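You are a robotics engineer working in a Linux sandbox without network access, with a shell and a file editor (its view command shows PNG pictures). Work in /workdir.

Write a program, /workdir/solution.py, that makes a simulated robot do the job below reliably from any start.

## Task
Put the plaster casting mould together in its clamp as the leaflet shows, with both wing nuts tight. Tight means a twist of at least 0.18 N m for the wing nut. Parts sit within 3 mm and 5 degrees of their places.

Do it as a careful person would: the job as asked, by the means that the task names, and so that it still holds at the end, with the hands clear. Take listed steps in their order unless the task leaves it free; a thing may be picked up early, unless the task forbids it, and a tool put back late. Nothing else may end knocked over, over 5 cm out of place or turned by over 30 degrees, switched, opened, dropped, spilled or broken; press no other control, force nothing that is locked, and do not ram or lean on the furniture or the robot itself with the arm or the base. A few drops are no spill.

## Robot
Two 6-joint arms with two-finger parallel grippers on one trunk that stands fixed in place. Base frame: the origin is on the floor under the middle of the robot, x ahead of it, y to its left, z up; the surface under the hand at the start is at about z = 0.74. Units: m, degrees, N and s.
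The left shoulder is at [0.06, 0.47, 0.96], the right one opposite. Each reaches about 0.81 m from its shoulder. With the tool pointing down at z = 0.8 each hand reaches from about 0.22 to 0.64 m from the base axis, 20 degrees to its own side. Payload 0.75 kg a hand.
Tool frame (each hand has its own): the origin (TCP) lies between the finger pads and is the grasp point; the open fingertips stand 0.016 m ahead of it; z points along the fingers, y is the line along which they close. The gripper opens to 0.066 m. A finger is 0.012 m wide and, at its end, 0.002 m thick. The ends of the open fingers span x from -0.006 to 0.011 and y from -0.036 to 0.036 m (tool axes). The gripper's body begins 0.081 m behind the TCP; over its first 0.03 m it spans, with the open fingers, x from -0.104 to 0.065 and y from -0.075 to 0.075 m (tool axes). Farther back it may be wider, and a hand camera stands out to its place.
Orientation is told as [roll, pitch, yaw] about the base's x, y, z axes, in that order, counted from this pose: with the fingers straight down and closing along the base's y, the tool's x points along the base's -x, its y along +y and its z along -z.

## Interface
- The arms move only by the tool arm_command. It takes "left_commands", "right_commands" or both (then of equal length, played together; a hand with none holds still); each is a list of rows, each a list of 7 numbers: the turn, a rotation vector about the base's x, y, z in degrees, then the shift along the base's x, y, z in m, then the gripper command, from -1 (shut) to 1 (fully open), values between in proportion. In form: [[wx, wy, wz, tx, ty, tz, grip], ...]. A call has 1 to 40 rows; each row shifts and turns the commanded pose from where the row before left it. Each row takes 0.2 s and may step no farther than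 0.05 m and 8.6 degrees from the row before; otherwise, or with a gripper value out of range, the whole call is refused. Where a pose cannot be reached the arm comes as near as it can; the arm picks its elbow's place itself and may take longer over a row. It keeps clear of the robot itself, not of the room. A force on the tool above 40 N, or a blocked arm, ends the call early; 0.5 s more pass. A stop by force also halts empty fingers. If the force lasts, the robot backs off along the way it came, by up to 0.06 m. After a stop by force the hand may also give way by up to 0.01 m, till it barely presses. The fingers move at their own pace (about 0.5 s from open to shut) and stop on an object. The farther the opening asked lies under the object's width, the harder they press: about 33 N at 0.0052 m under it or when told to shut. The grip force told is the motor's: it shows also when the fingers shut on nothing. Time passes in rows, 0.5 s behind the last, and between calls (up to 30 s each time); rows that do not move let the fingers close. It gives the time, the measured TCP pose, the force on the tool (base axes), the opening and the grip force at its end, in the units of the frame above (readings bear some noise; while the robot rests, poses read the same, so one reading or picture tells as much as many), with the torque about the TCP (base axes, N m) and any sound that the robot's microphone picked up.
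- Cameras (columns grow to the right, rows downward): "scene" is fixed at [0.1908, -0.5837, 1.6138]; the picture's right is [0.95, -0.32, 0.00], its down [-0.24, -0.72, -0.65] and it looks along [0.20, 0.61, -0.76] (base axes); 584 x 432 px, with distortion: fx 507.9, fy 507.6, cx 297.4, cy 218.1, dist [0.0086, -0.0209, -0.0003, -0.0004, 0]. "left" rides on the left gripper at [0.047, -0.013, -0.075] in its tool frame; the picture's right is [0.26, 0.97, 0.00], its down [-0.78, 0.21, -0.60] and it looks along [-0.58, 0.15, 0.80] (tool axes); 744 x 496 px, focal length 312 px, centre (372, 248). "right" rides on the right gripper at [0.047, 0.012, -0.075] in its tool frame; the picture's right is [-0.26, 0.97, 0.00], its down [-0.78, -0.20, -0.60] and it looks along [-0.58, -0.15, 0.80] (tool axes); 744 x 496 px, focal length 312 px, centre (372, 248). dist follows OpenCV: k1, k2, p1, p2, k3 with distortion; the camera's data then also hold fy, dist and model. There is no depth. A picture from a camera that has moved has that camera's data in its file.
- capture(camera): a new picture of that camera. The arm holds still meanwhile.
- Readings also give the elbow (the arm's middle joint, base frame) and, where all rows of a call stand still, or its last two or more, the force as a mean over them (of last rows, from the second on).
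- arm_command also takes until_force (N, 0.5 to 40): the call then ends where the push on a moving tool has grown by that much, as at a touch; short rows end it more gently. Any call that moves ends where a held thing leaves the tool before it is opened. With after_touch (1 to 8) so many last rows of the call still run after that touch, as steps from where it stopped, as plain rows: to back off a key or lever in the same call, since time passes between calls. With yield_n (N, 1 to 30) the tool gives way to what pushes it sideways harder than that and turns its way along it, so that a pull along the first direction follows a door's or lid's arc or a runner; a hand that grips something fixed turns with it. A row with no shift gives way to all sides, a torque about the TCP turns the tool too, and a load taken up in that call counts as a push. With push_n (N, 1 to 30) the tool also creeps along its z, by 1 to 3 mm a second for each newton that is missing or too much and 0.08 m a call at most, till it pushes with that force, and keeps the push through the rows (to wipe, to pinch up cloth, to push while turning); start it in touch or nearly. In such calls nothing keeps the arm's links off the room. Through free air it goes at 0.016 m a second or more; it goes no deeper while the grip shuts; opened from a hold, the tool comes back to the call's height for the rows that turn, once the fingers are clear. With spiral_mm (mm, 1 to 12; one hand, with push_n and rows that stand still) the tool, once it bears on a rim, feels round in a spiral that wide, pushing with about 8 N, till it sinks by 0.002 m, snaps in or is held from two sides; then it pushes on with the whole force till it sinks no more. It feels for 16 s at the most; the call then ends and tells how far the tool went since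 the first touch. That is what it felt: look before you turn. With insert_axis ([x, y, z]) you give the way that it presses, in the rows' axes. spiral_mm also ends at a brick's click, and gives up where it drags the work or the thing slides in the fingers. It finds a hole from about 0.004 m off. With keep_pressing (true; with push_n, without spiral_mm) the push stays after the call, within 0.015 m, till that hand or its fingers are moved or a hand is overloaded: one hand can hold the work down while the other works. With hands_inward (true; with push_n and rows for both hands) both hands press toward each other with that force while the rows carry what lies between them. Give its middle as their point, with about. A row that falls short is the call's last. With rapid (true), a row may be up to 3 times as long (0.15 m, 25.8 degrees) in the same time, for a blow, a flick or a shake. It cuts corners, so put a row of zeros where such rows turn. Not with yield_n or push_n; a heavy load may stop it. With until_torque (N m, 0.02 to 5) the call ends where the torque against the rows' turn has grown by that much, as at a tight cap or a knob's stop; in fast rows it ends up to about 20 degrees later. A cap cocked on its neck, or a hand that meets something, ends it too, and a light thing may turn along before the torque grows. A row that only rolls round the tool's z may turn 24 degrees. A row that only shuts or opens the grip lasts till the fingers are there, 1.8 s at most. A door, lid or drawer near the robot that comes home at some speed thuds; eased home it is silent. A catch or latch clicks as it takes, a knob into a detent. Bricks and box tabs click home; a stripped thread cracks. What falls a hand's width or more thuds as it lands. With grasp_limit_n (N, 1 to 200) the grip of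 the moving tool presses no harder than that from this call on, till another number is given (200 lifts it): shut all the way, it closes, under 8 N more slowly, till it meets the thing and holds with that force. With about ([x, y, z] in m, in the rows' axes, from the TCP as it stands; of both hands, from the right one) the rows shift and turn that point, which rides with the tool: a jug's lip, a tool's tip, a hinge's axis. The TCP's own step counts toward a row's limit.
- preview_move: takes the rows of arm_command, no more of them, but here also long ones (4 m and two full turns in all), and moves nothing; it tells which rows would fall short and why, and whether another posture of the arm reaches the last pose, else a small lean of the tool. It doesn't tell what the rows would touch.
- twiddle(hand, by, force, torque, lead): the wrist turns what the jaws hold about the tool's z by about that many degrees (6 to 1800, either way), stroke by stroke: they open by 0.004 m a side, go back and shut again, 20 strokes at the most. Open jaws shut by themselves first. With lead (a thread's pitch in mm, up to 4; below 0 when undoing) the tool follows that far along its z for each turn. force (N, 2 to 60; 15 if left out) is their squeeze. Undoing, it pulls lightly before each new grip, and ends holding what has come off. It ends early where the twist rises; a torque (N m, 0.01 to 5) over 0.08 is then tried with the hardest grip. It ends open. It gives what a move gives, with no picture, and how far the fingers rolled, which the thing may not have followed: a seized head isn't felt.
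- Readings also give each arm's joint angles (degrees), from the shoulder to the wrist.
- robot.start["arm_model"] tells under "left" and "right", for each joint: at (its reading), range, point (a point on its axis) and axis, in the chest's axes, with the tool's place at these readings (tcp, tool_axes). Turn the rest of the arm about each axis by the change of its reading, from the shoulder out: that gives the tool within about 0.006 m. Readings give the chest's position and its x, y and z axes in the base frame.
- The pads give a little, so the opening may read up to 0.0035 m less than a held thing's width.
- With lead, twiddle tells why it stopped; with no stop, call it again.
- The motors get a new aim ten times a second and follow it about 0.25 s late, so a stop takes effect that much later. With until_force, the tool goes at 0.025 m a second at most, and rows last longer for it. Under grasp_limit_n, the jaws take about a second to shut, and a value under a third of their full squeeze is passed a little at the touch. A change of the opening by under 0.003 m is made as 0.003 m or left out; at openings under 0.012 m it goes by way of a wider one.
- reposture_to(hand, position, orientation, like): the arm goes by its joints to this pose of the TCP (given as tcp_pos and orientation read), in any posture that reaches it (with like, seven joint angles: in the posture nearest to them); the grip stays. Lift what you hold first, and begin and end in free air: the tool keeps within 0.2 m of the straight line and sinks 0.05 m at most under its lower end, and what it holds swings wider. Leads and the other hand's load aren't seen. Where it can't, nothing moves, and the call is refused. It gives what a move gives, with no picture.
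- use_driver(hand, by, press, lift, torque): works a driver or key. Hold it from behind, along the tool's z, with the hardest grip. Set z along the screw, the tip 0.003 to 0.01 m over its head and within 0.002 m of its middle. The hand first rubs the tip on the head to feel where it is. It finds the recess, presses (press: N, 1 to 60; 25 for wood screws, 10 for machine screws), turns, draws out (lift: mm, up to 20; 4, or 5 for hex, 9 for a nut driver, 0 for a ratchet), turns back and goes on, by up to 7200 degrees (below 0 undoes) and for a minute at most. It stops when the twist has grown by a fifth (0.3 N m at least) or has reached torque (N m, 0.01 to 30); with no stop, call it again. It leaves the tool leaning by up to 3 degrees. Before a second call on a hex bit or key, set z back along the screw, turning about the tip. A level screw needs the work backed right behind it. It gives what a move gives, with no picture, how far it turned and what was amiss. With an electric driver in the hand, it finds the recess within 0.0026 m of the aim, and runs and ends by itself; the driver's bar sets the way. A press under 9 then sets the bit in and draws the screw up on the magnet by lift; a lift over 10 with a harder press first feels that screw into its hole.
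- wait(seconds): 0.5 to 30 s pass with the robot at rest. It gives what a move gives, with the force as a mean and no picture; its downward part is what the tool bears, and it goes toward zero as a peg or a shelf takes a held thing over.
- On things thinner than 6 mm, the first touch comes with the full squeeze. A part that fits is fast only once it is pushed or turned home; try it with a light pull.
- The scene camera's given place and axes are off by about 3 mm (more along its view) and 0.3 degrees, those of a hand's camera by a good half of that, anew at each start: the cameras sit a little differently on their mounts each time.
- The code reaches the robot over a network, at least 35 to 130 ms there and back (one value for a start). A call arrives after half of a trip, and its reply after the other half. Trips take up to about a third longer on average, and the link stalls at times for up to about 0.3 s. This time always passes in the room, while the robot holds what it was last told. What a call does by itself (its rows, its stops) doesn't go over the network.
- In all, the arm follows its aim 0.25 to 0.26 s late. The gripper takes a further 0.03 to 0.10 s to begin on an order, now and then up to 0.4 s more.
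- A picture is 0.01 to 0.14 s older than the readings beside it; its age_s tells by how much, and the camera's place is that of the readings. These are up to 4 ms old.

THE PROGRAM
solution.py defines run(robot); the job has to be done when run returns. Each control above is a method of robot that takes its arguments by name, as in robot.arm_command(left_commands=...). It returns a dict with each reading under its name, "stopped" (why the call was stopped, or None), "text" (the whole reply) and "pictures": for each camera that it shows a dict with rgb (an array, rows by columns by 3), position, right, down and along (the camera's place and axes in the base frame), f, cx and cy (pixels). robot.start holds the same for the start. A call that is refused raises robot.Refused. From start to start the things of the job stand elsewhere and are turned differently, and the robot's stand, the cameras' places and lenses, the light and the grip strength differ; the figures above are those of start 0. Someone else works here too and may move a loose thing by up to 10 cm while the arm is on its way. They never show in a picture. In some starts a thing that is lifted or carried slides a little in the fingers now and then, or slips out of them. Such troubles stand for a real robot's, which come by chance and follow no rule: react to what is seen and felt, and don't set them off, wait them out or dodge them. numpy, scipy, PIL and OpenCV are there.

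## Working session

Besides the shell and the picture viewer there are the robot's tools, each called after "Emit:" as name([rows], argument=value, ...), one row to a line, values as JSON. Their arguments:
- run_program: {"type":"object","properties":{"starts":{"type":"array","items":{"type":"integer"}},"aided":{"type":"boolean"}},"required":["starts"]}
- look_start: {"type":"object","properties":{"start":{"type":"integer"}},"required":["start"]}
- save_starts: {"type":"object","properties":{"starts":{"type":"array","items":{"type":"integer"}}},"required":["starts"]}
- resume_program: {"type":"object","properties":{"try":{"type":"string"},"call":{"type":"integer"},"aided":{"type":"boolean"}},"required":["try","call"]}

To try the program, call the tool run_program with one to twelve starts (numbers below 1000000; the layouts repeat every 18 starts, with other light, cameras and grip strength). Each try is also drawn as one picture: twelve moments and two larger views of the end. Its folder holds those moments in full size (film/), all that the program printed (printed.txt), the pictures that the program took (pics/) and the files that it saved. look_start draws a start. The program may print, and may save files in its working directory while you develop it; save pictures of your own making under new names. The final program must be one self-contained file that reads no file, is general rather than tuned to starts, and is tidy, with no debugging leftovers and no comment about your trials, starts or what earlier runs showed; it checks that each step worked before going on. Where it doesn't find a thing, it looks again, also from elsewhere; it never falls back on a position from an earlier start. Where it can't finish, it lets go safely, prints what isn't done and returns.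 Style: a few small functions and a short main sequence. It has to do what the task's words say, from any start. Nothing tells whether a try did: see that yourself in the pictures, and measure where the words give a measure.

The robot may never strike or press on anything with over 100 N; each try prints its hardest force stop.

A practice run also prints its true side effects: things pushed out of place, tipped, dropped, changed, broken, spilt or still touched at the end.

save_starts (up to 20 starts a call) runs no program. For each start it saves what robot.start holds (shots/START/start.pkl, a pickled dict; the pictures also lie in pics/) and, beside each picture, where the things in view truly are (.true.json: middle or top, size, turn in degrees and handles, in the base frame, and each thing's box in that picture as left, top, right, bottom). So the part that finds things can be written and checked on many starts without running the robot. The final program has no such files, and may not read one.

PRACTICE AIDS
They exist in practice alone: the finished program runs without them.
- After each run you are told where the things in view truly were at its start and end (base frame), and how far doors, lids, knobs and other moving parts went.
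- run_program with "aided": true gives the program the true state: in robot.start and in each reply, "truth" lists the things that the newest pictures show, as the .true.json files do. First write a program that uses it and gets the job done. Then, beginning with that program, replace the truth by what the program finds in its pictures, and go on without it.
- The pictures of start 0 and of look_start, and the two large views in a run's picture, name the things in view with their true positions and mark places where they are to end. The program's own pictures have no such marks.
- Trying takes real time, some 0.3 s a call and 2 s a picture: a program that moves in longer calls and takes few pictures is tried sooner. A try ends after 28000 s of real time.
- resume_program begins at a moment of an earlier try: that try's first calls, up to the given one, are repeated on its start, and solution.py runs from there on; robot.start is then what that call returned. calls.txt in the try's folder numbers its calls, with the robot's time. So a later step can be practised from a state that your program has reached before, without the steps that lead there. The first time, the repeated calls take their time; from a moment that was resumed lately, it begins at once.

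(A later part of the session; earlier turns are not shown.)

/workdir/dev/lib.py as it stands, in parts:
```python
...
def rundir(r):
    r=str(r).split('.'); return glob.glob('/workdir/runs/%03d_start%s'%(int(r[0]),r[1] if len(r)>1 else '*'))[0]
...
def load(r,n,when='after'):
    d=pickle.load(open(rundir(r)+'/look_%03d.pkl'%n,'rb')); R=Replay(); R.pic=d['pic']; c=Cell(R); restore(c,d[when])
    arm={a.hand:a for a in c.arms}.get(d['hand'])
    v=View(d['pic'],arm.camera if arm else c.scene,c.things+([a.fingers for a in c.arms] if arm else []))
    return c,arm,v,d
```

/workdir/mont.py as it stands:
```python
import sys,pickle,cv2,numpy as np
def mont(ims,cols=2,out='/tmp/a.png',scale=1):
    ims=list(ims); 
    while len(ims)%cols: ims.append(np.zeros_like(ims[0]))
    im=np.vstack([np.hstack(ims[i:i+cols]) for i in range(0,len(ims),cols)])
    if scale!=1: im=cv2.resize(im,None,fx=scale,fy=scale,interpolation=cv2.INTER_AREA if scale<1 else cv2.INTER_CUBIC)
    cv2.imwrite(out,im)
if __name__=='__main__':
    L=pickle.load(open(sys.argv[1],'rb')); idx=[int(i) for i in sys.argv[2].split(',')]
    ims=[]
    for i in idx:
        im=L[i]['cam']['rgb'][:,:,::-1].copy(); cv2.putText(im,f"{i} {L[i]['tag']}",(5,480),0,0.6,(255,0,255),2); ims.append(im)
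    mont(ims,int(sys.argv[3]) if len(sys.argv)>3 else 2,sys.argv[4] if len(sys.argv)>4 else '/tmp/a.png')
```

```bash
cd /workdir/dev; python t25.py 71.199 71.235 71.159 71.161 71.205 71.217| fold -w 230; python t28.py 71.199 | cut -c1-140 | sed -n 1,110p
```

```text
071_start159 | L 1988+2305=4293(-0.11) | L 2029+2305=4334(0.39) | R 2016+2326=4342(1.36) | L 2058+2326=4384(0.54) | R 2057+2326=4383(0.66) | L 2089+2326=4415(0.64) | R 2089+2326=4415(0.77) | L 2098+2326=4424(0.71) | R 2097+2327=44
24(0.69) | L 2104+2327=4431(0.66) | R 2096+2343=4439(0.82) | L 2101+2343=4444(0.81) | R 2100+2343=4443(0.59) | L 2109+2343=4452(0.86) | R 2106+2344=4450(0.55) | L | R 2106+2344=4450(0.17) 2106+2344=4450(-0.06) | L 2116+2344=4460(0
.06) | L 2120+2344=4464(0.96) | R 2119+2344=4463(0.64) | L 2122+2344=4466(0.68) | R 2122+2344=4466(1.12) | L 2122+2344=4466(0.73) | R 2122+2344=4466(0.56) | L 2133+2342=4475(0.65) 

071_start161 | L 2017+2315=4332(-0.02) | L 2059+2313=4372(0.44) | R 2058+2315=4373(1.33) | L 2098+2315=4413(0.59) | R 2098+2315=4413(0.70) | L 2107+2315=4422(0.64) | R 2106+2316=4422(0.76) | L 2129+2316=4445(0.76) | R 2128+2316=44
44(0.51) | L 2130+2316=4446(0.65) | R 2127+2323=4450(1.18) | L 2129+2323=4452(0.75) | R 2129+2323=4452(0.50) | L 2139+2323=4462(0.75) | R 2136+2330=4466(0.60) | L | R 2136+2330=4466(-0.02) | L | L 2139+2330=4469(0.68) | R 2139+233
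0=4469(0.46) | L 2140+2330=4470(0.95) | R 2140+2331=4471(0.65) | L 2141+2330=4471(0.94) | R 2141+2331=4472(0.70) | L 2143+2331=4474(0.79) 

071_start199 | L 1946+2322=4268(-0.01) | L 1950+2322=4272(0.60) | R 1949+2333=4282(0.34) | L 1952+2333=4285(0.56) | R 1952+2333=4285(0.16) | L 1957+2332=4289(0.62) | R 1955+2334=4289(0.14) | L 1957+2334=4291(0.55) | R 1955+2340=42
95(0.50) | L 1960+2340=4300(0.77) | R 1956+2366=4322(0.39) | L 1958+2366=4324(0.71) | R 1958+2393=4351(0.33) | L 1959+2393=4352(0.59) | R 1959+2395=4354(0.55) | L | R | L 1970+2395=4365(-0.01) | L 1971+2395=4366(0.59) | R 1971+239
5=4366(0.41) | L 1972+2395=4367(0.82) | R 1972+2395=4367(0.41) | L 1973+2395=4368(0.60) | R 1973+2395=4368(0.60) | L 1973+2395=4368(0.60) | R 1973+2395=4368(0.20) | L 1974+2395=4369(0.59) | R 1974+2395=4369(0.51) | L 1975+2395=437
0(0.57) | R 1975+2395=4370(0.19) | L 1976+2395=4371(0.55) | R 1976+2395=4371(0.58) | L | R | L 1979+2395=4374(-0.05) | L 1981+2395=4376(0.81) | R 1981+2394=4375(0.46) | L 1982+2394=4376(0.59) | R 1982+2394=4376(0.52) | L 1983+2394
=4377(0.76) | R 1981+2393=4374(0.18) | L 1982+2393=4375(0.77) | R 1978+2393=4371(0.80P) | L 1979+2393=4372(0.74) | R 1978+2392=4370(0.18) | L 1979+2392=4371(0.78) | R 1979+2395=4374(0.54) | L 1981+2395=4376(0.74) | R 1981+2395=437
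6(0.30) | L | R | L 1999+2395=4394(-0.02) | L 2000+2395=4395(0.56) | R 2000+2395=4395(0.73) | L 2001+2395=4396(0.66) | R 2001+2395=4396(0.22) | L 2002+2395=4397(0.73) | R 2002+2395=4397(0.40) | L 2003+2395=4398(0.61) | R 2003+2395
=4398(0.44) | L 2003+2395=4398(0.58) | R 2003+2395=4398(0.23) | L 2003+2394=4397(0.55) | R 2003+2394=4397(0.42) | L 2005+2394=4399(0.83) | R 2003+2394=4397(0.82P) 

071_start205 | L 1983+2294=4277(0.04) 2119+2294=4413(-0.04) | L 2134+2294=4428(0.75) | R 2134+2308=4442(0.35) | L 2138+2308=4446(0.76) | R 2139+2309=4448(0.34) | L 2140+2308=4448(0.82) | R 2141+2309=4450(0.27) | L 2143+2308=4451(0
.65) | R 2144+2311=4455(0.34) | L 2145+2311=4456(0.66) | R 2146+2310=4456(0.30) | L 2147+2310=4457(0.67) | R 2147+2310=4457(0.30) | L 2160+2308=4468(1.00) 

071_start217 | L 1988+2258=4246(0.05) 2097+2258=4355(-0.03) | L 2140+2258=4398(0.49) | R 2140+2292=4432(0.33) | L 2140+2292=4432(0.72) | R 2140+2301=4441(0.40) | L 2141+2301=4442(0.82) | R 2141+2304=4445(0.63) | L 2142+2304=4446(0
.93) | R 2142+2304=4446(0.40) | L 2143+2304=4447(0.57) | R 2142+2323=4465(0.22) | L 2143+2323=4466(0.89) | R 2143+2323=4466(0.16) | L 2144+2323=4467(1.20) | R 2143+2323=4466(0.34) | L | R 2143+2323=4466(-0.09) | L | L 2144+2323=44
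67(0.74) | R 2144+2323=4467(0.37) | L 2150+2323=4473(0.62) 

071_start235 | L 1937+2307=4244(0.02) 1985+2307=4292(-0.03) | L 1993+2307=4300(0.56) | R 1993+2307=4300(0.43) | L 2016+2307=4323(0.56) | R 2016+2307=4323(0.35) | L 2037+2307=4344(0.48) | R 2037+2318=4355(0.49) | L 2040+2318=4358(0
.62) | R 2041+2321=4362(0.50) | L 2045+2321=4366(0.70) | R 2046+2322=4368(0.43) | L 2050+2322=4372(0.55) | R 2049+2325=4374(0.17) | L 2055+2325=4380(0.61) | R 2055+2325=4380(0.32) | L | R 2054+2336=4390(0.02) | L 2081+2336=4417(-0
.02) | L 2082+2336=4418(0.72) | R 2082+2336=4418(0.13) | L 2083+2336=4419(0.78) | R 2083+2336=4419(0.19) | L 2084+2336=4420(0.83) | R 2084+2336=4420(0.41) | L 2085+2336=4421(0.88) | R 2086+2336=4422(0.44) | L 2086+2336=4422(0.74) 
| R 2087+2336=4423(0.13) | L 2087+2336=4423(0.74) | R 2086+2365=4451(0.41) | L 2086+2365=4451(0.68) | R 2086+2388=4474(0.46) | L | R | L 2086+2388=4474(-0.05) | L 2087+2388=4475(0.81) | R 2087+2388=4475(0.41) | L 2088+2388=4476(0.
86) | R 2088+2388=4476(0.44) | L 2088+2388=4476(0.87) | R 2088+2388=4476(0.43) | L 2088+2388=4476(0.91) | R 2088+2387=4475(0.47) | L 2154+2386=4540(0.34) | R 2154+2388=4542(0.40) | L 2154+2388=4542(0.65) 

/workdir/runs/071_start199
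   403 SPANNER left wing nut left tilt 13 gap 7.85 count 0
     409 look 144 met -53 to 101/0.09 gap 7.41 turned 146 true 146.0  count 146 true 146.0 z 0.887 sc ['89', '80'] 
     417 look 145 met -87 to 68/0.04 gap 6.80 turned 144 true 144.0  count 290 true 290.0 z 0.887 sc ['80', '50'] 
     423 look 146 met -123 to 31/0.02 gap 6.59 turned 148 true 148.0  count 438 true 438.0 z 0.886 sc ['88'] 
     431 look 147 met 25 to 164/0.09 gap 5.76 turned 134 true 135.0  count 572 true 573.0 z 0.886 sc ['94', '86'] 
     439 look 148 met -22 to 133/0.12 gap 5.35 turned 153 true 152.0  count 725 true 725.0 z 0.885 sc ['81'] 
     445 look 149 met -48 to 106/0.04 gap 5.02 turned 145 true 145.0  count 869 true 870.0 z 0.885 sc ['84', '73'] 
     452 look 150 met -83 to 72/0.08 gap 4.52 turned 148 true 147.0  count 1017 true 1017.0 z 0.884 sc ['82', '64'] 
     459 look 151 met -116 to 39/0.08 gap 3.80 turned 143 true 144.0  count 1160 true 1161.0 z 0.884 sc ['88', '25'] 
     466 look 152 met 27 to 164/0.07 gap 3.64 turned 133 true 131.0  count 1293 true 1292.0 z 0.883 sc ['92', '86'] 
     474 look 153 met -21 to 133/0.01 gap 2.69 turned 153 true 154.0  count 1446 true 1446.0 z 0.883 sc ['82'] 
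     482 look 154 met -47 to 107/0.03 gap 1.97 turned 148 true 148.0  count 1594 true 1594.0 z 0.882 sc ['78', '77'] 
     488 look 155 met -79 to 75/0.07 gap 1.46 turned 142 true 142.0  count 1736 true 1736.0 z 0.882 sc ['80', '63'] 
     494 look 156 met -117 to 38/0.07 gap 0.96 turned 149 true 150.0  count 1885 true 1886.0 z 0.881 sc ['85'] 
     502 look 157 met 32 to 86/0.11 gap 0.61 turned 43 true 42.0  count 1928 true 1928.0 z 0.881 sc ['85', '57'] 
   507 SPANNER right wing nut right tilt 31 gap 7.42 count 0
     514 look 159 met -56 to 98/0.09 gap 7.45 turned 101 true 101.0  count 101 true 101.0 z 0.887 sc ['49'] 
     521 look 160 met 46 to 165/0.04 gap 6.85 turned 23 true 24.0  count 124 true 125.0 z 0.887 sc ['43'] 
     528 look 161 met -108 to 47/0.16 gap 7.50 turned 68 true 67.0  count 192 true 192.0 z 0.887 sc ['71', '36'] 
     537 look 162 met -45 to 109/0.08 gap 6.77 turned 100 true 100.0  count 292 true 292.0 z 0.887 sc ['55'] 
     545 look 163 met -122 to 33/0.15 gap 6.82 turned 99 true 100.0  count 391 true 392.0 z 0.886 sc ['72', '44'] 
     552 look 164 met -29 to 126/0.17 gap 5.96 turned 104 true 103.0  count 495 true 495.0 z 0.886 sc ['41'] 
     559 look 165 met -97 to 57/0.22 gap 6.07 turned 115 true 115.0  count 609 true 610.0 z 0.886 sc ['49'] 
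     570 look 166 met 9 to 164/0.08 gap 4.92 turned 144 true 143.0  count 753 true 753.0 z 0.885 sc ['74'] 
     577 look 167 met -27 to 127/0.12 gap 4.73 turned 120 true 119.0  count 872 true 872.0 z 0.885 sc ['41'] 
     586 look 168 met -80 to 74/0.10 gap 4.79 turned 100 true 102.0  count 972 true 974.0 z 0.884 sc ['43'] 
     593 look 169 met 12 to 164/0.28 gap 3.70 turned 113 true 111.0  count 1085 true 1085.0 z 0.884 sc ['45'] 
     601 look 170 met -51 to 103/0.19 gap 3.83 turned 133 true 133.0  count 1218 true 1218.0 z 0.883 sc ['47'] 
     610 look 171 met -94 to 60/0.13 gap 3.25 turned 121 true 122.0  count 1339 true 1340.0 z 0.883 sc ['51'] 
     619 look 172 met 21 to 165/0.20 gap 2.50 turned 112 true 112.0  count 1452 true 1452.0 z 0.883 sc ['44'] 
     627 look 173 met -46 to 108/0.13 gap 2.46 turned 117 true 117.0  count 1569 true 1569.0 z 0.882 sc ['44'] 
     634 look 174 met -103 to 51/0.14 gap 1.77 turned 107 true 107.0  count 1676 true 1676.0 z 0.882 sc ['70', '40'] 
     642 look 175 met -5 to 149/0.25 gap 1.21 turned 114 true 114.0  count 1790 true 1790.0 z 0.881 sc ['35'] 
     649 look 176 met -65 to 2/-0.07 gap 1.17 turned 63 true 63.0  count 1852 true 1853.0 z 0.881 sc ['83'] 
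     657 look 177 met -8 to 146/0.19 gap 0.58 turned 139 true 138.0  count 1991 true 1991.0 z 0.881 sc ['79'] 
     665 look 178 met -47 to 108/0.09 gap 0.48 turned 125 true 125.0  count 2116 true 2116.0 z 0.88 sc ['42'] 
     671 look 179 met -96 to 58/0.11 gap 0.28 turned 117 true 118.0  count 2233 true 2234.0 z 0.88 sc ['52'] 
     679 look 180 met 14 to 165/0.09 gap -0.68 turned 75 true 74.0  count 2308 true 2308.0 z 0.88 sc ['40'] 
     690 look 181 met -84 to 7/0.06 gap 0.18 turned 1 true 0.0  count 2309 true 2308.0 z 0.88 sc ['40'] 
     697 look 182 met -84 to 32/0.12 gap 0.11 turned 14 true 14.0  count 2322 true 2322.0 z 0.88 sc ['71', '38'] 
     705 look 183 met -71 to -56/-0.06 gap 0.19 turned 0 true 0.0  count 2322 true 2322.0 z 0.88 sc ['70', '86'] 
   710 SPANNER left wing nut left tilt 13 gap 0.66 count 1927
     717 look 185 met -113 to -90/-0.01 gap 0.44 turned 26 true 26.0  count 1954 true 1946.0 z 0.881 sc ['87'] 
   720 SPANNER left wing nut left tilt 13 gap 0.41 count 1954
     732 look 187 met -87 to -76/0.60 gap 0.57 turned 4 true 4.0  count 1958 true 1950.0 z 0.881 sc ['90'] 
   737 SPANNER right wing nut right tilt 31 gap -0.10 count 2322
     759 look 189 met -71 to -20/0.23 gap 0.03 turned 11 true 11.0  count 2333 true 2333.0 z 0.88 sc ['81', '38'] 
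   764 SPANNER left wing nut left tilt 13 gap 0.72 count 1957
     777 look 191 met -83 to -64/0.56 gap 0.70 turned 3 true 3.0  count 1960 true 1952.0 z 0.881 sc ['88'] 
   782 SPANNER right wing nut right tilt 31 gap -0.08 count 2333
     805 look 193 met -62 to -10/0.08 gap -0.34 turned 0 true 0.0  count 2333 true 2333.0 z 0.88 sc ['36'] 
   810 SPANNER left wing nut left tilt 13 gap 0.82 count 1960
     822 look 195 met -81 to -62/0.62 gap 0.52 turned 4 true 5.0  count 1965 true 1957.0 z 0.881 sc ['92'] 
   827 SPANNER right wing nut right tilt 31 gap -0.22 count 2333
     849 look 197 met -62 to -11/0.10 gap -0.07 turned 2 true 2.0  count 2335 true 2334.0 z 0.88 sc ['37'] 
   854 SPANNER left wing nut left tilt 13 gap 0.70 count 1964
     867 look 199 met -78 to -67/0.55 gap 0.65 turned 2 true 2.0  count 1967 true 1957.0 z 0.881 sc ['91'] 
   872 SPANNER right wing nut right tilt 31 gap -0.15 count 2335
     891 look 201 met -61 to -39/0.50 gap 0.20 turned 6 true 6.0  count 2341 true 2340.0 z 0.88 sc ['51', '88'] 
   896 SPANNER left wing nut left tilt 13 gap 0.53 count 1967
     909 look 203 met -77 to -59/0.77 gap 0.63 turned 5 true 5.0  count 1972 true 1960.0 z 0.881 sc ['91'] 
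   914 SPANNER right wing nut right tilt 31 gap 0.02 count 2341
     926 look 205 met -56 to -57/0.39 gap 0.20 turned 27 true 26.0  count 2368 true 2366.0 z 0.88 sc ['67', '38'] 
   931 SPANNER left wing nut left tilt 13 gap 0.56 count 1971
     943 look 207 met -76 to -58/0.71 gap 0.66 turned 1 true 2.0  count 1973 true 1958.0 z 0.881 sc ['93'] 
   948 SPANNER right wing nut right tilt 31 gap -0.06 count 2367
     972 look 209 met -33 to 18/0.30 gap 0.15 turned 27 true 27.0  count 2395 true 2393.0 z 0.88 sc ['36', '47'] 
   977 SPANNER left wing nut left tilt 13 gap 0.72 count 1972
     988 look 211 met -75 to -64/0.59 gap 0.61 turned 1 true 1.0  count 1974 true 1959.0 z 0.881 sc ['89'] 
   993 SPANNER right wing nut right tilt 31 gap -0.07 count 2394
     1013 look 213 met -8 to 19/0.55 gap -0.29 turned 2 true 2.0  count 2397 true 2395.0 z 0.88 sc ['38'] 
   1018 SPANNER left wing nut left tilt 13 gap 0.66 count 1973
   1023 SPANNER right wing nut right tilt 28 gap -0.31 count 2396
   1028 SPANNER left wing nut left tilt 13 gap 0.72 count 1973
     1035 look 217 met -74 to -57/-0.01 gap 0.70 turned 11 true 11.0  count 1985 true 1970.0 z 0.881 sc ['90'] 
   1038 SPANNER left wing nut left tilt 13 gap 0.78 count 1984
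     1048 look 219 met -63 to -52/0.59 gap 0.56 turned 1 true 1.0  count 1986 true 1971.0 z 0.881 sc ['92'] 
   1053 SPANNER right wing nut right tilt 28 gap -0.40 count 2396
     1068 look 221 met -5 to 18/0.41 gap -0.40 turned 0 true 0.0  count 2397 true 2395.0 z 0.88 sc ['70', '47'] 
   1073 SPANNER left wing nut left tilt 13 gap 0.51 count 1985
     1084 look 223 met -62 to -52/0.82 gap 0.71 turned 1 true 1.0  count 1987 true 1972.0 z 0.881 sc ['92'] 
   1089 SPANNER right wing nut right tilt 28 gap -0.38 count 2396
     1103 look 225 met -5 to 14/0.41 gap -0.45 turned 1 true 0.0  count 2397 true 2395.0 z 0.88 sc ['82', '86'] 
   1108 SPANNER left wing nut left tilt 13 gap 0.58 count 1986
     1119 look 227 met -61 to -51/0.60 gap 0.65 turned 1 true 1.0  count 1987 true 1973.0 z 0.881 sc ['86'] 
   1124 SPANNER right wing nut right tilt 28 gap -0.35 count 2397
     1139 look 229 met -5 to 22/0.60 gap -0.17 turned -0 true 0.0  count 2397 true 2395.0 z 0.88 sc ['69', '43'] 
   1144 SPANNER left wing nut left tilt 13 gap 0.57 count 1987
     1155 look 231 met -60 to -46/0.60 gap 0.66 turned 0 true 0.0  count 1987 true 1973.0 z 0.881 sc ['90'] 
   1160 SPANNER right wing nut right tilt 28 gap -0.27 count 2397
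     1183 look 233 met -5 to 47/0.10 gap -0.43 turned -2 true 0.0  count 2395 true 2395.0 z 0.88 sc ['51', '49'] 
   1188 SPANNER left wing nut left tilt 13 gap 0.63 count 1987
     1199 look 235 met -60 to -49/0.59 gap 0.67 turned 1 true 1.0  count 1988 true 1974.0 z 0.881 sc ['88'] 
   1204 SPANNER right wing nut right tilt 28 gap -0.41 count 2395
     1220 look 237 met -5 to 26/0.51 gap -0.54 turned 0 true 0.0  count 2396 true 2395.0 z 0.88 sc ['66', '50'] 
   1225 SPANNER left wing nut left tilt 13 gap 0.58 count 1988
     1236 look 239 met -59 to -49/0.57 gap 0.62 turned 1 true 1.0  count 1989 true 1975.0 z 0.881 sc ['91'] 
   1241 SPANNER right wing nut right tilt 28 gap -0.41 count 2395
     1263 look 241 met -5 to 47/0.12 gap -0.60 turned 0 true 0.0  count 2396 true 2395.0 z 0.88 sc ['40'] 
   1268 SPANNER left wing nut left tilt 13 gap 0.74 count 1988
     1281 look 243 met -59 to -40/0.55 gap 0.73 turned 1 true 1.0  count 1990 true 1976.0 z 0.881 sc ['91'] 
   1286 SPANNER right wing nut right tilt 28 gap -0.43 count 2395
     1300 look 245 met -5 to 21/0.58 gap -0.57 turned 0 true 0.0  count 2396 true 2395.0 z 0.88 sc ['65', '51'] 
   1305 SPANNER left wing nut left tilt 13 gap 0.65 count 1990
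   1310 SPANNER right wing nut right tilt 28 gap -0.35 count 2396
   1315 SPANNER left wing nut left tilt 13 gap 0.62 count 1990
     1324 look 249 met -57 to -39/-0.05 gap 0.84 turned 2 true 3.0  count 1993 true 1979.0 z 0.881 sc ['94'] 
   1327 SPANNER left wing nut left tilt 13 gap 0.87 count 1992
     1339 look 251 met -55 to -40/0.81 gap 0.84 turned 2 true 2.0  count 1995 true 1981.0 z 0.881 sc ['91'] 
```

```bash
cd /workdir/dev; cat t30.py; python t30.py 71.199 | cut -c1-200 | head -60
```

```text
# torque profiles of the tightening strokes
import sys,glob,re,numpy as np
for d in sorted(sum((glob.glob('/workdir/runs/%03d_start%s'%(int(a.split('.')[0]),(a.split('.')+['*'])[1])) for a in sys.argv[1:]),[])):
    R=[]; C={}; print(d)
    for l in open(d+'/printed.txt').read().split('\n'):
        m=re.match(r'\[(\d+) \d+s\] +(.*)',l)
        if not m: continue
        t=m[2].split()
        if t[0]=='SPANNER': tilt=int(t[6]); count=float(t[10]); R=[]; s=t[1][0]
        if t[0]=='roll': R.append(float(t[3]))
        if t[0]=='REL':
            c=float(t[10])
            if len(R)>1: print('  %s t%-2d other %4.0f  %4.0f->%4.0f  '%(s,tilt,C.get('lr'[s=='l'],0),count,c),' '.join('%3.0f'%(100*x) for x in R))
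            count=C[s]=c; R=[]
/workdir/runs/071_start199
  l t13 other 2322  1954->1958    24  22  35  60
  r t31 other 1958  2322->2333    13  17  15  11  13  16  16   8  14  17  21  22  34  23
  l t13 other 2333  1957->1960    19  16  40  43  27  56
  r t31 other 1960  2333->2333    16  15   6   8  14  13  12   3   8  10  13   4   4   8
  l t13 other 2333  1960->1965    11  13  10  26  37  62
  r t31 other 1965  2333->2335    13  11  13  10   7   3  11  13   7  10  14   8   6  10
  l t13 other 2335  1964->1967    16  13  43  55
  r t31 other 1967  2335->2341    25  24  25  26  34  37  50
  l t13 other 2341  1967->1972     2   9  17  25  45  77
  l t13 other 2368  1971->1973     6   6  16  42  35  71
  r t31 other 1973  2367->2395    21  22  26  26  30  32  20  23  17  15  24  26  33  30
  l t13 other 2395  1972->1974     9  17  33  59
  r t31 other 1974  2394->2397     6  22  18  26  23  26  26  55
  l t13 other 2397  1984->1986    14  15  26  59
  r t28 other 1986  2396->2397    12  18  20  28  27  27  41
  l t13 other 2397  1985->1987    24  20  51  82
  r t28 other 1987  2396->2397    10   9  18  16  27  41
  l t13 other 2397  1986->1987    19  24  53  60
  r t28 other 1987  2397->2397    13  16  19  18  33  22  31  60
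  l t13 other 2397  1987->1987    18  25  20  30  60
  r t28 other 1987  2397->2395     6   6   5   9   8  12   3  12  16  17  20  17   7  10
  l t13 other 2395  1987->1988    17  18  33  59
  r t28 other 1988  2395->2396     8  15  13  18  26  17  29  33  51
  l t13 other 2396  1988->1989    16  13  54  57
  r t28 other 1989  2395->2396     5  18  13   8 -11  14  19  10  13  16  19  18  15  12
  l t13 other 2396  1988->1990    23  22  42  31  50  55
  r t28 other 1990  2395->2396     7  11  14  19  30  28  30  58
  l t13 other 2396  1992->1995    14  13  23  52  81
  r t28 other 1995  2396->2396    17  13  21  25  29  46
  l t13 other 2396  1994->1996    22  19  32  59
  r t28 other 1996  2396->2396    13   9  16  19  24  52
  l t13 other 2396  1995->1996    20  16  34  76
  r t28 other 1996  2396->2395     5  18   7   1  10  11  12  12  10  14  12  10  11   7
  l t13 other 2395  1995->1997    12  18  41  77
  l t13 other 2395  1996->1997    17  26  54  74
  r t28 other 1997  2394->2393     6  10  12   8  10   7   6   4  13  18  16   6   9   6
  l t13 other 2393  1997->1998    15  22  41  78
  r t28 other 1998  2393->2396    15  14  15  20  17  25   8  34  54
  l t13 other 2396  1997->1999    14  18  45  74
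  r t28 other 1999  2396->2396     9  30  13  19  21  26  14   9  22  18  23  18  16  22
  l t13 other 2396  2017->2017    20  30  34  56
  r t28 other 2017  2395->2396    18  18  17  18  22  29  36  73
  l t13 other 2396  2017->2018    23  25  37  66
  r t28 other 2018  2395->2396     2  22   7  12  14   8  11   7  17  10  13   5   9  13
  l t13 other 2396  2018->2019    19  30  45  73
  r t28 other 2019  2395->2396    11  15  16  27  27  33  40
  l t13 other 2396  2018->2019    19  25  36  61
  r t28 other 2019  2395->2396     5  44
  l t13 other 2396  2019->2020    13  18  28  58
  r t28 other 2020  2395->2395     8  15  16  22  17   2  15  10  16  21  23  19   9   6
  l t13 other 2395  2019->2020    18  18  23  55
  r t28 other 2020  2395->2396     9   9  13  20  30  42
  l t13 other 2396  2020->2022    19  25  51  83
```

```bash
cd /workdir/dev; cat > t31.py <<'E'
from lib import *
for r in sys.argv[1:]:
    d=rundir(r); fs=sorted(glob.glob(d+'/look_*.pkl')); seen={}
    for f in fs[-12:]:
        for x in pickle.load(open(f,'rb'))['truth'] or []:
            seen[(x['name'],tuple(np.round(np.array(x['centre'][:2])*50)))]=x
    print(r)
    for k,x in sorted(seen.items()): print('  ',{a:b for a,b in x.items() if a not in('box',)})
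E
python t31.py 71.199 71.235 71.253 | cut -c1-250; python t28.py 71.235 | cut -c1-140 | tail -32
```

```text
71.199
   {'name': 'clamp bar', 'centre': [0.585, 0.051, 0.864], 'size': [0.206, 0.05, 0.012], 'yaw': -89.0, 'tilt': 0, 'foot_top_z': [0.857, 0.871]}
   {'name': 'leaflet', 'centre': [0.875, 0.056, 0.873], 'size': [0.42, 0.193, 0.265], 'yaw': -79.0, 'tilt': 0, 'foot_top_z': [0.74, 1.005]}
   {'name': 'mould foot', 'centre': [0.586, 0.05, 0.772], 'size': [0.112, 0.112, 0.029], 'yaw': 90.0, 'tilt': 0, 'foot_top_z': [0.758, 0.787]}
   {'name': 'mould side', 'centre': [0.556, 0.051, 0.807], 'size': [0.09, 0.029, 0.07], 'yaw': -90.0, 'tilt': 0, 'foot_top_z': [0.772, 0.842]}
   {'name': 'mould side', 'centre': [0.586, 0.019, 0.807], 'size': [0.09, 0.029, 0.07], 'yaw': 0.0, 'tilt': 0, 'foot_top_z': [0.772, 0.842]}
   {'name': 'mould side', 'centre': [0.586, 0.081, 0.807], 'size': [0.09, 0.029, 0.07], 'yaw': 180.0, 'tilt': 0, 'foot_top_z': [0.772, 0.842]}
   {'name': 'mould side', 'centre': [0.617, 0.051, 0.807], 'size': [0.09, 0.029, 0.07], 'yaw': 90.0, 'tilt': 0, 'foot_top_z': [0.772, 0.842]}
   {'name': 'pouring collar', 'centre': [0.586, 0.05, 0.847], 'size': [0.112, 0.112, 0.022], 'yaw': -90.0, 'tilt': 0, 'foot_top_z': [0.836, 0.858]}
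   {'name': 'wing nut', 'centre': [0.585, -0.035, 0.88], 'size': [0.04, 0.019, 0.021], 'yaw': 80.0, 'tilt': 0, 'foot_top_z': [0.869, 0.89]}
   {'name': 'wing nut', 'centre': [0.585, 0.135, 0.881], 'size': [0.04, 0.019, 0.021], 'yaw': -144.0, 'tilt': 0, 'foot_top_z': [0.87, 0.891]}
71.235
   {'name': 'clamp bar', 'centre': [0.585, 0.051, 0.864], 'size': [0.206, 0.05, 0.012], 'yaw': -91.0, 'tilt': 0, 'foot_top_z': [0.858, 0.87]}
   {'name': 'leaflet', 'centre': [0.875, 0.056, 0.873], 'size': [0.42, 0.193, 0.265], 'yaw': -79.0, 'tilt': 0, 'foot_top_z': [0.74, 1.005]}
   {'name': 'mould foot', 'centre': [0.585, 0.05, 0.772], 'size': [0.112, 0.112, 0.029], 'yaw': 90.0, 'tilt': 0, 'foot_top_z': [0.758, 0.787]}
   {'name': 'mould side', 'centre': [0.556, 0.051, 0.807], 'size': [0.09, 0.029, 0.07], 'yaw': -91.0, 'tilt': 0, 'foot_top_z': [0.772, 0.842]}
   {'name': 'mould side', 'centre': [0.586, 0.019, 0.807], 'size': [0.09, 0.029, 0.07], 'yaw': -1.0, 'tilt': 0, 'foot_top_z': [0.772, 0.842]}
   {'name': 'mould side', 'centre': [0.586, 0.081, 0.807], 'size': [0.09, 0.029, 0.07], 'yaw': 179.0, 'tilt': 0, 'foot_top_z': [0.772, 0.842]}
   {'name': 'mould side', 'centre': [0.616, 0.05, 0.807], 'size': [0.09, 0.029, 0.07], 'yaw': 90.0, 'tilt': 0, 'foot_top_z': [0.772, 0.842]}
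   {'name': 'pouring collar', 'centre': [0.585, 0.05, 0.847], 'size': [0.112, 0.112, 0.022], 'yaw': -91.0, 'tilt': 0, 'foot_top_z': [0.836, 0.858]}
   {'name': 'wing nut', 'centre': [0.585, -0.035, 0.88], 'size': [0.04, 0.019, 0.021], 'yaw': 87.0, 'tilt': 0, 'foot_top_z': [0.87, 0.89]}
   {'name': 'wing nut', 'centre': [0.585, 0.135, 0.88], 'size': [0.04, 0.019, 0.021], 'yaw': 66.0, 'tilt': 0, 'foot_top_z': [0.87, 0.891]}
71.253
   {'name': 'clamp bar', 'centre': [0.585, 0.051, 0.864], 'size': [0.206, 0.05, 0.012], 'yaw': -91.0, 'tilt': 0, 'foot_top_z': [0.858, 0.87]}
   {'name': 'leaflet', 'centre': [0.875, 0.056, 0.873], 'size': [0.42, 0.193, 0.265], 'yaw': -79.0, 'tilt': 0, 'foot_top_z': [0.74, 1.005]}
   {'name': 'mould foot', 'centre': [0.586, 0.05, 0.772], 'size': [0.112, 0.112, 0.029], 'yaw': 90.0, 'tilt': 0, 'foot_top_z': [0.758, 0.787]}
   {'name': 'mould side', 'centre': [0.556, 0.049, 0.807], 'size': [0.09, 0.029, 0.07], 'yaw': -90.0, 'tilt': 0, 'foot_top_z': [0.772, 0.842]}
   {'name': 'mould side', 'centre': [0.586, 0.019, 0.807], 'size': [0.09, 0.029, 0.07], 'yaw': 0.0, 'tilt': 0, 'foot_top_z': [0.772, 0.842]}
   {'name': 'mould side', 'centre': [0.586, 0.079, 0.807], 'size': [0.09, 0.029, 0.07], 'yaw': 180.0, 'tilt': 0, 'foot_top_z': [0.772, 0.842]}
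   {'name': 'mould side', 'centre': [0.617, 0.049, 0.807], 'size': [0.09, 0.029, 0.07], 'yaw': 90.0, 'tilt': 0, 'foot_top_z': [0.772, 0.842]}
   {'name': 'pouring collar', 'centre': [0.587, 0.05, 0.847], 'size': [0.112, 0.112, 0.022], 'yaw': -90.0, 'tilt': 0, 'foot_top_z': [0.836, 0.858]}
   {'name': 'wing nut', 'centre': [0.585, -0.035, 0.88], 'size': [0.04, 0.019, 0.021], 'yaw': -145.0, 'tilt': 0, 'foot_top_z': [0.87, 0.89]}
   {'name': 'wing nut', 'centre': [0.585, 0.135, 0.88], 'size': [0.04, 0.019, 0.021], 'yaw': 28.0, 'tilt': 0, 'foot_top_z': [0.87, 0.89]}
   1341 SPANNER right wing nut right tilt 28 gap -0.32 count 2332
     1357 look 265 met -60 to -46/0.41 gap -0.20 turned 30 true 29.0  count 2362 true 2365.0 z 0.88 sc ['59', '86'] 
   1362 SPANNER left wing nut left tilt 13 gap 0.26 count 2090
     1373 look 267 met 52 to 63/0.68 gap 0.12 turned -0 true 0.0  count 2090 true 2086.0 z 0.881 sc ['78', '65'] 
   1378 SPANNER right wing nut right tilt 28 gap -0.36 count 2362
     1400 look 269 met -34 to 9/0.46 gap -0.16 turned 23 true 23.0  count 2385 true 2388.0 z 0.88 sc ['45'] 
   1405 SPANNER left wing nut left tilt 13 gap 0.36 count 2089
   1410 SPANNER right wing nut right tilt 28 gap -0.37 count 2385
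   1415 SPANNER left wing nut left tilt 13 gap 0.45 count 2089
     1423 look 273 met 52 to 71/-0.05 gap 0.05 turned -0 true 0.0  count 2090 true 2086.0 z 0.881 sc ['82', '71'] 
   1425 SPANNER left wing nut left tilt 13 gap 0.22 count 2089
     1437 look 275 met 52 to 67/0.81 gap 0.08 turned 0 true 1.0  count 2090 true 2087.0 z 0.881 sc ['77', '64'] 
   1442 SPANNER right wing nut right tilt 28 gap -0.55 count 2385
     1454 look 277 met -12 to 3/0.41 gap -0.43 turned -0 true 0.0  count 2385 true 2388.0 z 0.88 sc ['88'] 
   1459 SPANNER left wing nut left tilt 13 gap 0.17 count 2089
     1472 look 279 met 53 to 67/0.86 gap 0.13 turned 1 true 1.0  count 2090 true 2088.0 z 0.881 sc ['82', '65'] 
   1477 SPANNER right wing nut right tilt 28 gap -0.41 count 2384
     1488 look 281 met -13 to -2/0.44 gap -0.29 turned -0 true 0.0  count 2384 true 2388.0 z 0.88 sc ['84'] 
   1493 SPANNER left wing nut left tilt 13 gap 0.22 count 2090
     1505 look 283 met -126 to -120/0.87 gap 0.19 turned -0 true 0.0  count 2090 true 2088.0 z 0.881 sc ['82'] 
   1511 SPANNER right wing nut right tilt 28 gap -0.27 count 2384
     1522 look 285 met -13 to -3/0.43 gap -0.49 turned -0 true 0.0  count 2384 true 2388.0 z 0.88 sc ['89'] 
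   1527 SPANNER left wing nut left tilt 13 gap 0.29 count 2090
     1537 look 287 met -126 to -116/0.91 gap 0.07 turned -0 true 0.0  count 2090 true 2088.0 z 0.881 sc ['85'] 
   1542 SPANNER right wing nut right tilt 28 gap -0.28 count 2384
     1553 look 289 met -13 to -7/0.47 gap -0.34 turned -0 true -1.0  count 2384 true 2387.0 z 0.88 sc ['87'] 
   1558 SPANNER left wing nut left tilt 13 gap 0.33 count 2090
     1580 look 291 met -126 to -75/0.34 gap 0.48 turned 66 true 66.0  count 2157 true 2154.0 z 0.88 sc ['81'] 
   1585 SPANNER right wing nut right tilt 28 gap -0.35 count 2383
     1602 look 293 met -14 to 1/0.40 gap -0.05 turned 2 true 2.0  count 2385 true 2388.0 z 0.88 sc ['82'] 
   1607 SPANNER left wing nut left tilt 13 gap 0.18 count 2156
     1616 look 295 met -60 to -53/0.65 gap 0.14 turned 0 true 0.0  count 2157 true 2154.0 z 0.88 sc ['92'] 
```

View /workdir/runs/071_start199/film.png

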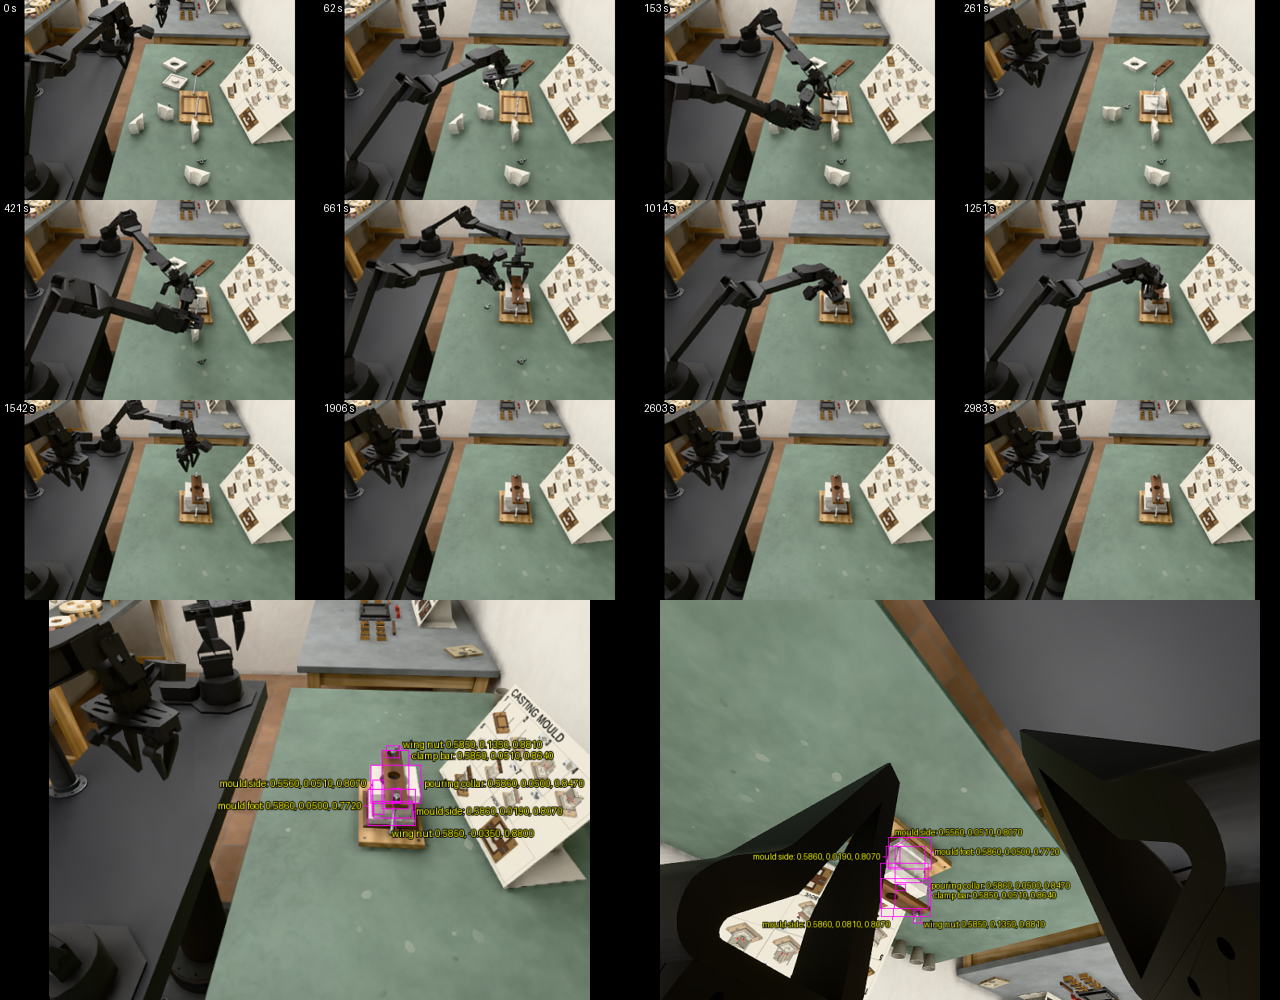

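```bash
cd /workdir; grep -h "heard" runs/0[67]*/printed.txt | sed 's/.*heard/heard/' | cut -c1-60 | sort | uniq -c | sort -rn | head; cat src/p3_arm.py
```

```text
      4 heard: thud


# ---------------------------------------------------------------- the arms

SHOULDER = {"left": np.array([60, 470, 220]), "right": np.array([60, -470, 220])}
SIGNS = {"left": np.array([-1, 1, 1, -1, 1, -1]), "right": np.ones(6)}
LINKS = [(0, 0, 0), (0, 0, 0), (60, 0, 300), (300, 0, 0), (0, 0, 0), (0, 0, 0)]
JOINT_AXES = "zyyxyx"
UPPER_ARM, FOREARM, HAND, REACH = np.hypot(60, 300), 300, 199.7, 603
LIMITS = np.array([(-120, -80, 20, -165, 12, -165), (120, 68, 165, 165, 120, 165)])
STOPS = np.array([(-175, -104, 18, -174, 5, -174), (175, 69.8, 177, 174, 125.5, 174)])
FRICTION, STIFFNESS = np.array([0.2, 0.6, 0.15, 0, 0, 0]), np.array([26, 85, 67, 11, 27, 3])
WIDEST, TIP = 66, np.array([3.4, 0, 16])
LEVEL = np.array([1, 1, 0.35])


def links(hand, q):
    """The frames of the six joints and of the tool."""
    frames = [shift(*SHOULDER[hand])]
    for link, axis, angle in zip(LINKS, JOINT_AXES, SIGNS[hand] * q - [0, 0, 90, 0, 0, 0]):
        frames.append(frames[-1] @ shift(*link) @ turn(axis, angle))
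    return frames[1:] + [frames[-1] @ turn("y", 90) @ shift(z=HAND)]


def wrist(hand, T):
    return T[..., :3, 3] - HAND * T[..., :3, 2] - SHOULDER[hand]


def joints(hand, T):
    """The joint angles for one tool pose or for many."""
    w = wrist(hand, T)
    d = np.minimum(norm(w, axis=-1), UPPER_ARM + FOREARM - 0.5)
    swing, rise = np.arctan2(w[..., 1], w[..., 0]), np.arctan2(w[..., 2], norm(w[..., :2], axis=-1))
    upper, lower = (np.arccos((a * a + d * d - b * b) / (2 * a * d)) for a, b in ((UPPER_ARM, FOREARM), (FOREARM, UPPER_ARM)))
    shoulder, pitch = np.arctan2(300, 60) - rise - upper, lower - rise
    x = np.stack([np.cos(swing) * np.cos(pitch), np.sin(swing) * np.cos(pitch), -np.sin(pitch)], -1)
    y = np.stack([-np.sin(swing), np.cos(swing), 0 * swing], -1)
    M = np.stack([x, y, np.cross(x, y)], -2) @ T[..., :3, :3]
    angles = [swing, shoulder, pitch + np.pi / 2 - shoulder, np.arctan2(M[..., 1, 2], -M[..., 2, 2]),
              np.arccos(M[..., 0, 2].clip(-1, 1)), np.arctan2(M[..., 0, 1], -M[..., 0, 0])]
    return SIGNS[hand] * np.degrees(np.stack(angles, -1))


def between(A, B, steps):
    """Poses along the straight way from A to B."""
    return [A @ twist(untwist(inv(A) @ B) * (k + 1) / steps) for k in range(steps)]


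class Linkage(Frame):
    """Where the joint readings put the tool; its states are the errors of those readings."""

    def __init__(self, belief, hand):
        super().__init__(belief)
        self.hand, self.q = hand, None
        belief.restart(self.i, np.array([1, 1, 2, 2, 2, 2.5]))

    def frames(self):
        return links(self.hand, self.q + self.belief.mean[self.i])

    def pose(self):
        return self.frames()[-1]

    def sway(self):
        sway = np.zeros((6, STATES))
        columns = [adjoint(T)[:, 3 + "xyz".index(axis)] for T, axis in zip(self.frames(), JOINT_AXES)]
        sway[:, self.i] = np.array(columns).T * SIGNS[self.hand]
        return sway


class Arm:
    """Moves one tool to true poses, making up for friction and for the errors of the readings."""

    def __init__(self, robot, belief, hand):
        self.robot, self.hand, self.load = robot, hand, None
        self.linkage = Linkage(belief, hand)
        self.tool = Frame(belief).put(np.eye(4), FIRM, self.linkage)
        self.fingers = Thing(belief, "fingers").put(np.eye(4), FIRM, self.tool)
        self.read(robot.start)
        self.mount = inv(links(hand, self.linkage.q)[-1]) @ camera_pose(robot.start["pictures"][hand])
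        self.camera = Frame(belief).put(self.mount, loose(1.8, 0.2), self.tool)
        self.command, self.heading, self.opening, self.in_step = self.linkage.q, np.zeros(6), WIDEST, False
        self.seen_at = np.zeros(6)

    def read(self, reply):
        T = shift(*(1000 * np.array(reply[self.hand + "_tcp_pos"]) - [0, 0, TABLE_HEIGHT]))
        roll, pitch, yaw = reply[self.hand + "_orientation"]
        self.linkage.q = joints(self.hand, T @ turn("z", yaw) @ turn("y", pitch) @ turn("x", roll) @ DOWN)
        self.width, self.reply = 1000 * reply[self.hand + "_gripper_width"], reply
        self.fingers.shape = fingers(round(self.width, 1))

    def aim(self, T):
        """The joint readings at which the tool truly is at T."""
        return joints(self.hand, T @ inv(self.tool.local())) - self.linkage.belief.mean[self.linkage.i]

    def true(self, q):
        return links(self.hand, q + self.linkage.belief.mean[self.linkage.i])[-1] @ self.tool.local()

    def reaches(self, T):
        q = self.aim(T)
        return (norm(wrist(self.hand, T), axis=-1) <= REACH + 0.5) & ((q > LIMITS[0]) & (q < LIMITS[1])).all(-1)

    def body(self, T, opening):
        """The hand at T and the forearm behind it, as shapes with their poses."""
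        return [(gripper(round(opening), self.hand), T), (FOREARM_SHAPE, links(self.hand, joints(self.hand, T))[2])]

    def viewpoint(self, point, distance, tilt, roll=0, swing=0):
        """The tool pose from which the camera sees a point, clear of the fingers."""
        return (shift(*point) @ turn("z", swing + bearing(point - SHOULDER[self.hand])) @ turn("y", -tilt)
                @ turn("z", roll) @ DOWN @ shift(*-carry(self.mount, distance * unit(np.array([0, -0.4, 1])))))

    def within_reach(self, T):
        """T, drawn level toward the shoulder as far as needed."""
        w = wrist(self.hand, T)
        excess = max(0, norm(w[:2]) - np.sqrt(max(0, (REACH - 2) ** 2 - w[2] ** 2)))
        return shift(*(-excess * unit(w[:2]))) @ T

    def rows(self, goal, pace):
        """Rows that take the command to the joint angles goal."""
        for count in range(1, 400):
            poses = [links(self.hand, q)[-1] for q in np.linspace(self.command, goal, count + 1)]
            steps = np.array([np.r_[untwist(B @ inv(A))[3:], (B - A)[:3, 3] / 1000] for A, B in zip(poses, poses[1:])])
            roll_only = np.allclose(goal[:5], self.command[:5])
            if (norm(steps[:, :3], axis=1).max() <= pace * (23 if roll_only else 8.4)
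                    and norm(steps[:, 3:], axis=1).max() <= pace * 0.048):
                break
        self.command = goal
        return [[*map(float, step), self.opening * 2 / WIDEST - 1] for step in steps]

    def lag(self):
        """The twist from the tool as it is read to the tool as it is commanded."""
        return untwist(inv(links(self.hand, self.linkage.q)[-1]) @ links(self.hand, self.command)[-1])

    def send(self, rows, **options):
        """Play rows; gives whether the arm got through them."""
        for k in range(0, len(rows), 40):
            self.read(self.robot.arm_command(**{self.hand + "_commands": rows[k:k + 40]}, **options))
            astray = k + 40 >= len(rows) and norm(self.lag() / loose(70, 12)) > 1
            dropped = self.load and self.width < 0.8
            if self.reply["stopped"] or "push_n" in options or astray or dropped:
                self.command, self.heading, self.in_step = self.linkage.q, np.zeros(6), False
                if dropped:
                    thing, self.load = self.load, None
                    thing.lose()
                    raise Trouble(f"the {thing.kind} has slipped out of the hand")
                return False
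        return True

    def follow(self, path, pace=0.8):
        """Pass through a list of joint readings; a joint that turns back first takes up its friction."""
        rows, at = [], self.linkage.q
        sag = self.command - at - FRICTION * self.heading
        for q, pace in zip(path, np.broadcast_to(pace, len(path))):
            self.heading = np.where(np.abs(q - at) > 0.08, np.sign(q - at), self.heading)
            rows += self.rows((q + sag + FRICTION * self.heading).clip(*STOPS), pace)
            at = q
        return self.send(rows)

    def slide(self, *goals):
        """Go straight from pose to pose; a push that the hand exerts is kept."""
        poses = [self.tool.pose(), *goals]
        return self.follow([self.aim(T) for A, B in zip(poses, goals) for T in between(A, B, int(1 + norm((B - A)[:3, 3]) // 8))])

    def miss(self, goal, points):
        """How far points of the tool are from where goal has them; height counts less."""
        return (carry(goal, points) - carry(self.tool.pose(), points)) * LEVEL

    def correct(self, goal, points):
        """One step toward goal; the wrist does the fine part."""
        step = self.aim(goal) - self.linkage.q
        step[:3] *= np.abs(step[:3]) > (0.25, 0.15, 0.4)
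        slope = lever(carry(self.tool.pose(), points)) @ self.linkage.sway()[:, self.linkage.i]
        slope = (slope * LEVEL[:, None]).reshape(-1, 6)
        left, own = self.miss(goal, points).ravel() - slope @ step, slope[:, 3:]
        step[3:] += np.linalg.solve(own.T @ own + 0.2 * len(points) * np.eye(3), own.T @ left).clip(-1.5, 1.5)
        self.follow([self.linkage.q + step * [1, 1, 1, 0.75, 0.75, 0.75]])

    def settle(self, goal, points, tolerance):
        """Go straight to a pose and correct till the points are in place; gives whether they came near."""
        sag = self.lag()
        self.slide(goal)
        for k in range(8):
            miss = norm(self.miss(goal, points), axis=1).max()
            blocked = self.reply["stopped"] or norm((self.lag() - sag) / loose(28, 6)) > 1
            if miss < tolerance * (1 + k / 10) or k == 7 or blocked:
                return miss < 2 * tolerance
            self.correct(goal, points)

    def press(self, T, force):
        """Go to a pose at which the fingertips touch something, and on till the soft joints give this force."""
        slope = lever(carry(T, TIP)) @ self.linkage.sway()[:, self.linkage.i]
        self.follow([self.aim(T) + force @ slope / STIFFNESS], 0.1)

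    def grip(self, opening):
        self.opening = float(opening)
        self.send(self.rows(self.command, 1) * 2)

    def synchronise(self, anyway=False):
        """In free air, make the robot's commanded pose known again; it jumps at a stop and creeps over many calls."""
        if anyway or not self.in_step:
            with suppress(self.robot.Refused):
                reply = self.robot.reposture_to(
                    hand=self.hand, position=self.reply[self.hand + "_tcp_pos"],
                    orientation=self.reply[self.hand + "_orientation"], like=self.reply[self.hand + "_joint angles"])
                self.command, self.heading, self.in_step = self.linkage.q, np.zeros(6), True
                self.read(reply)
```

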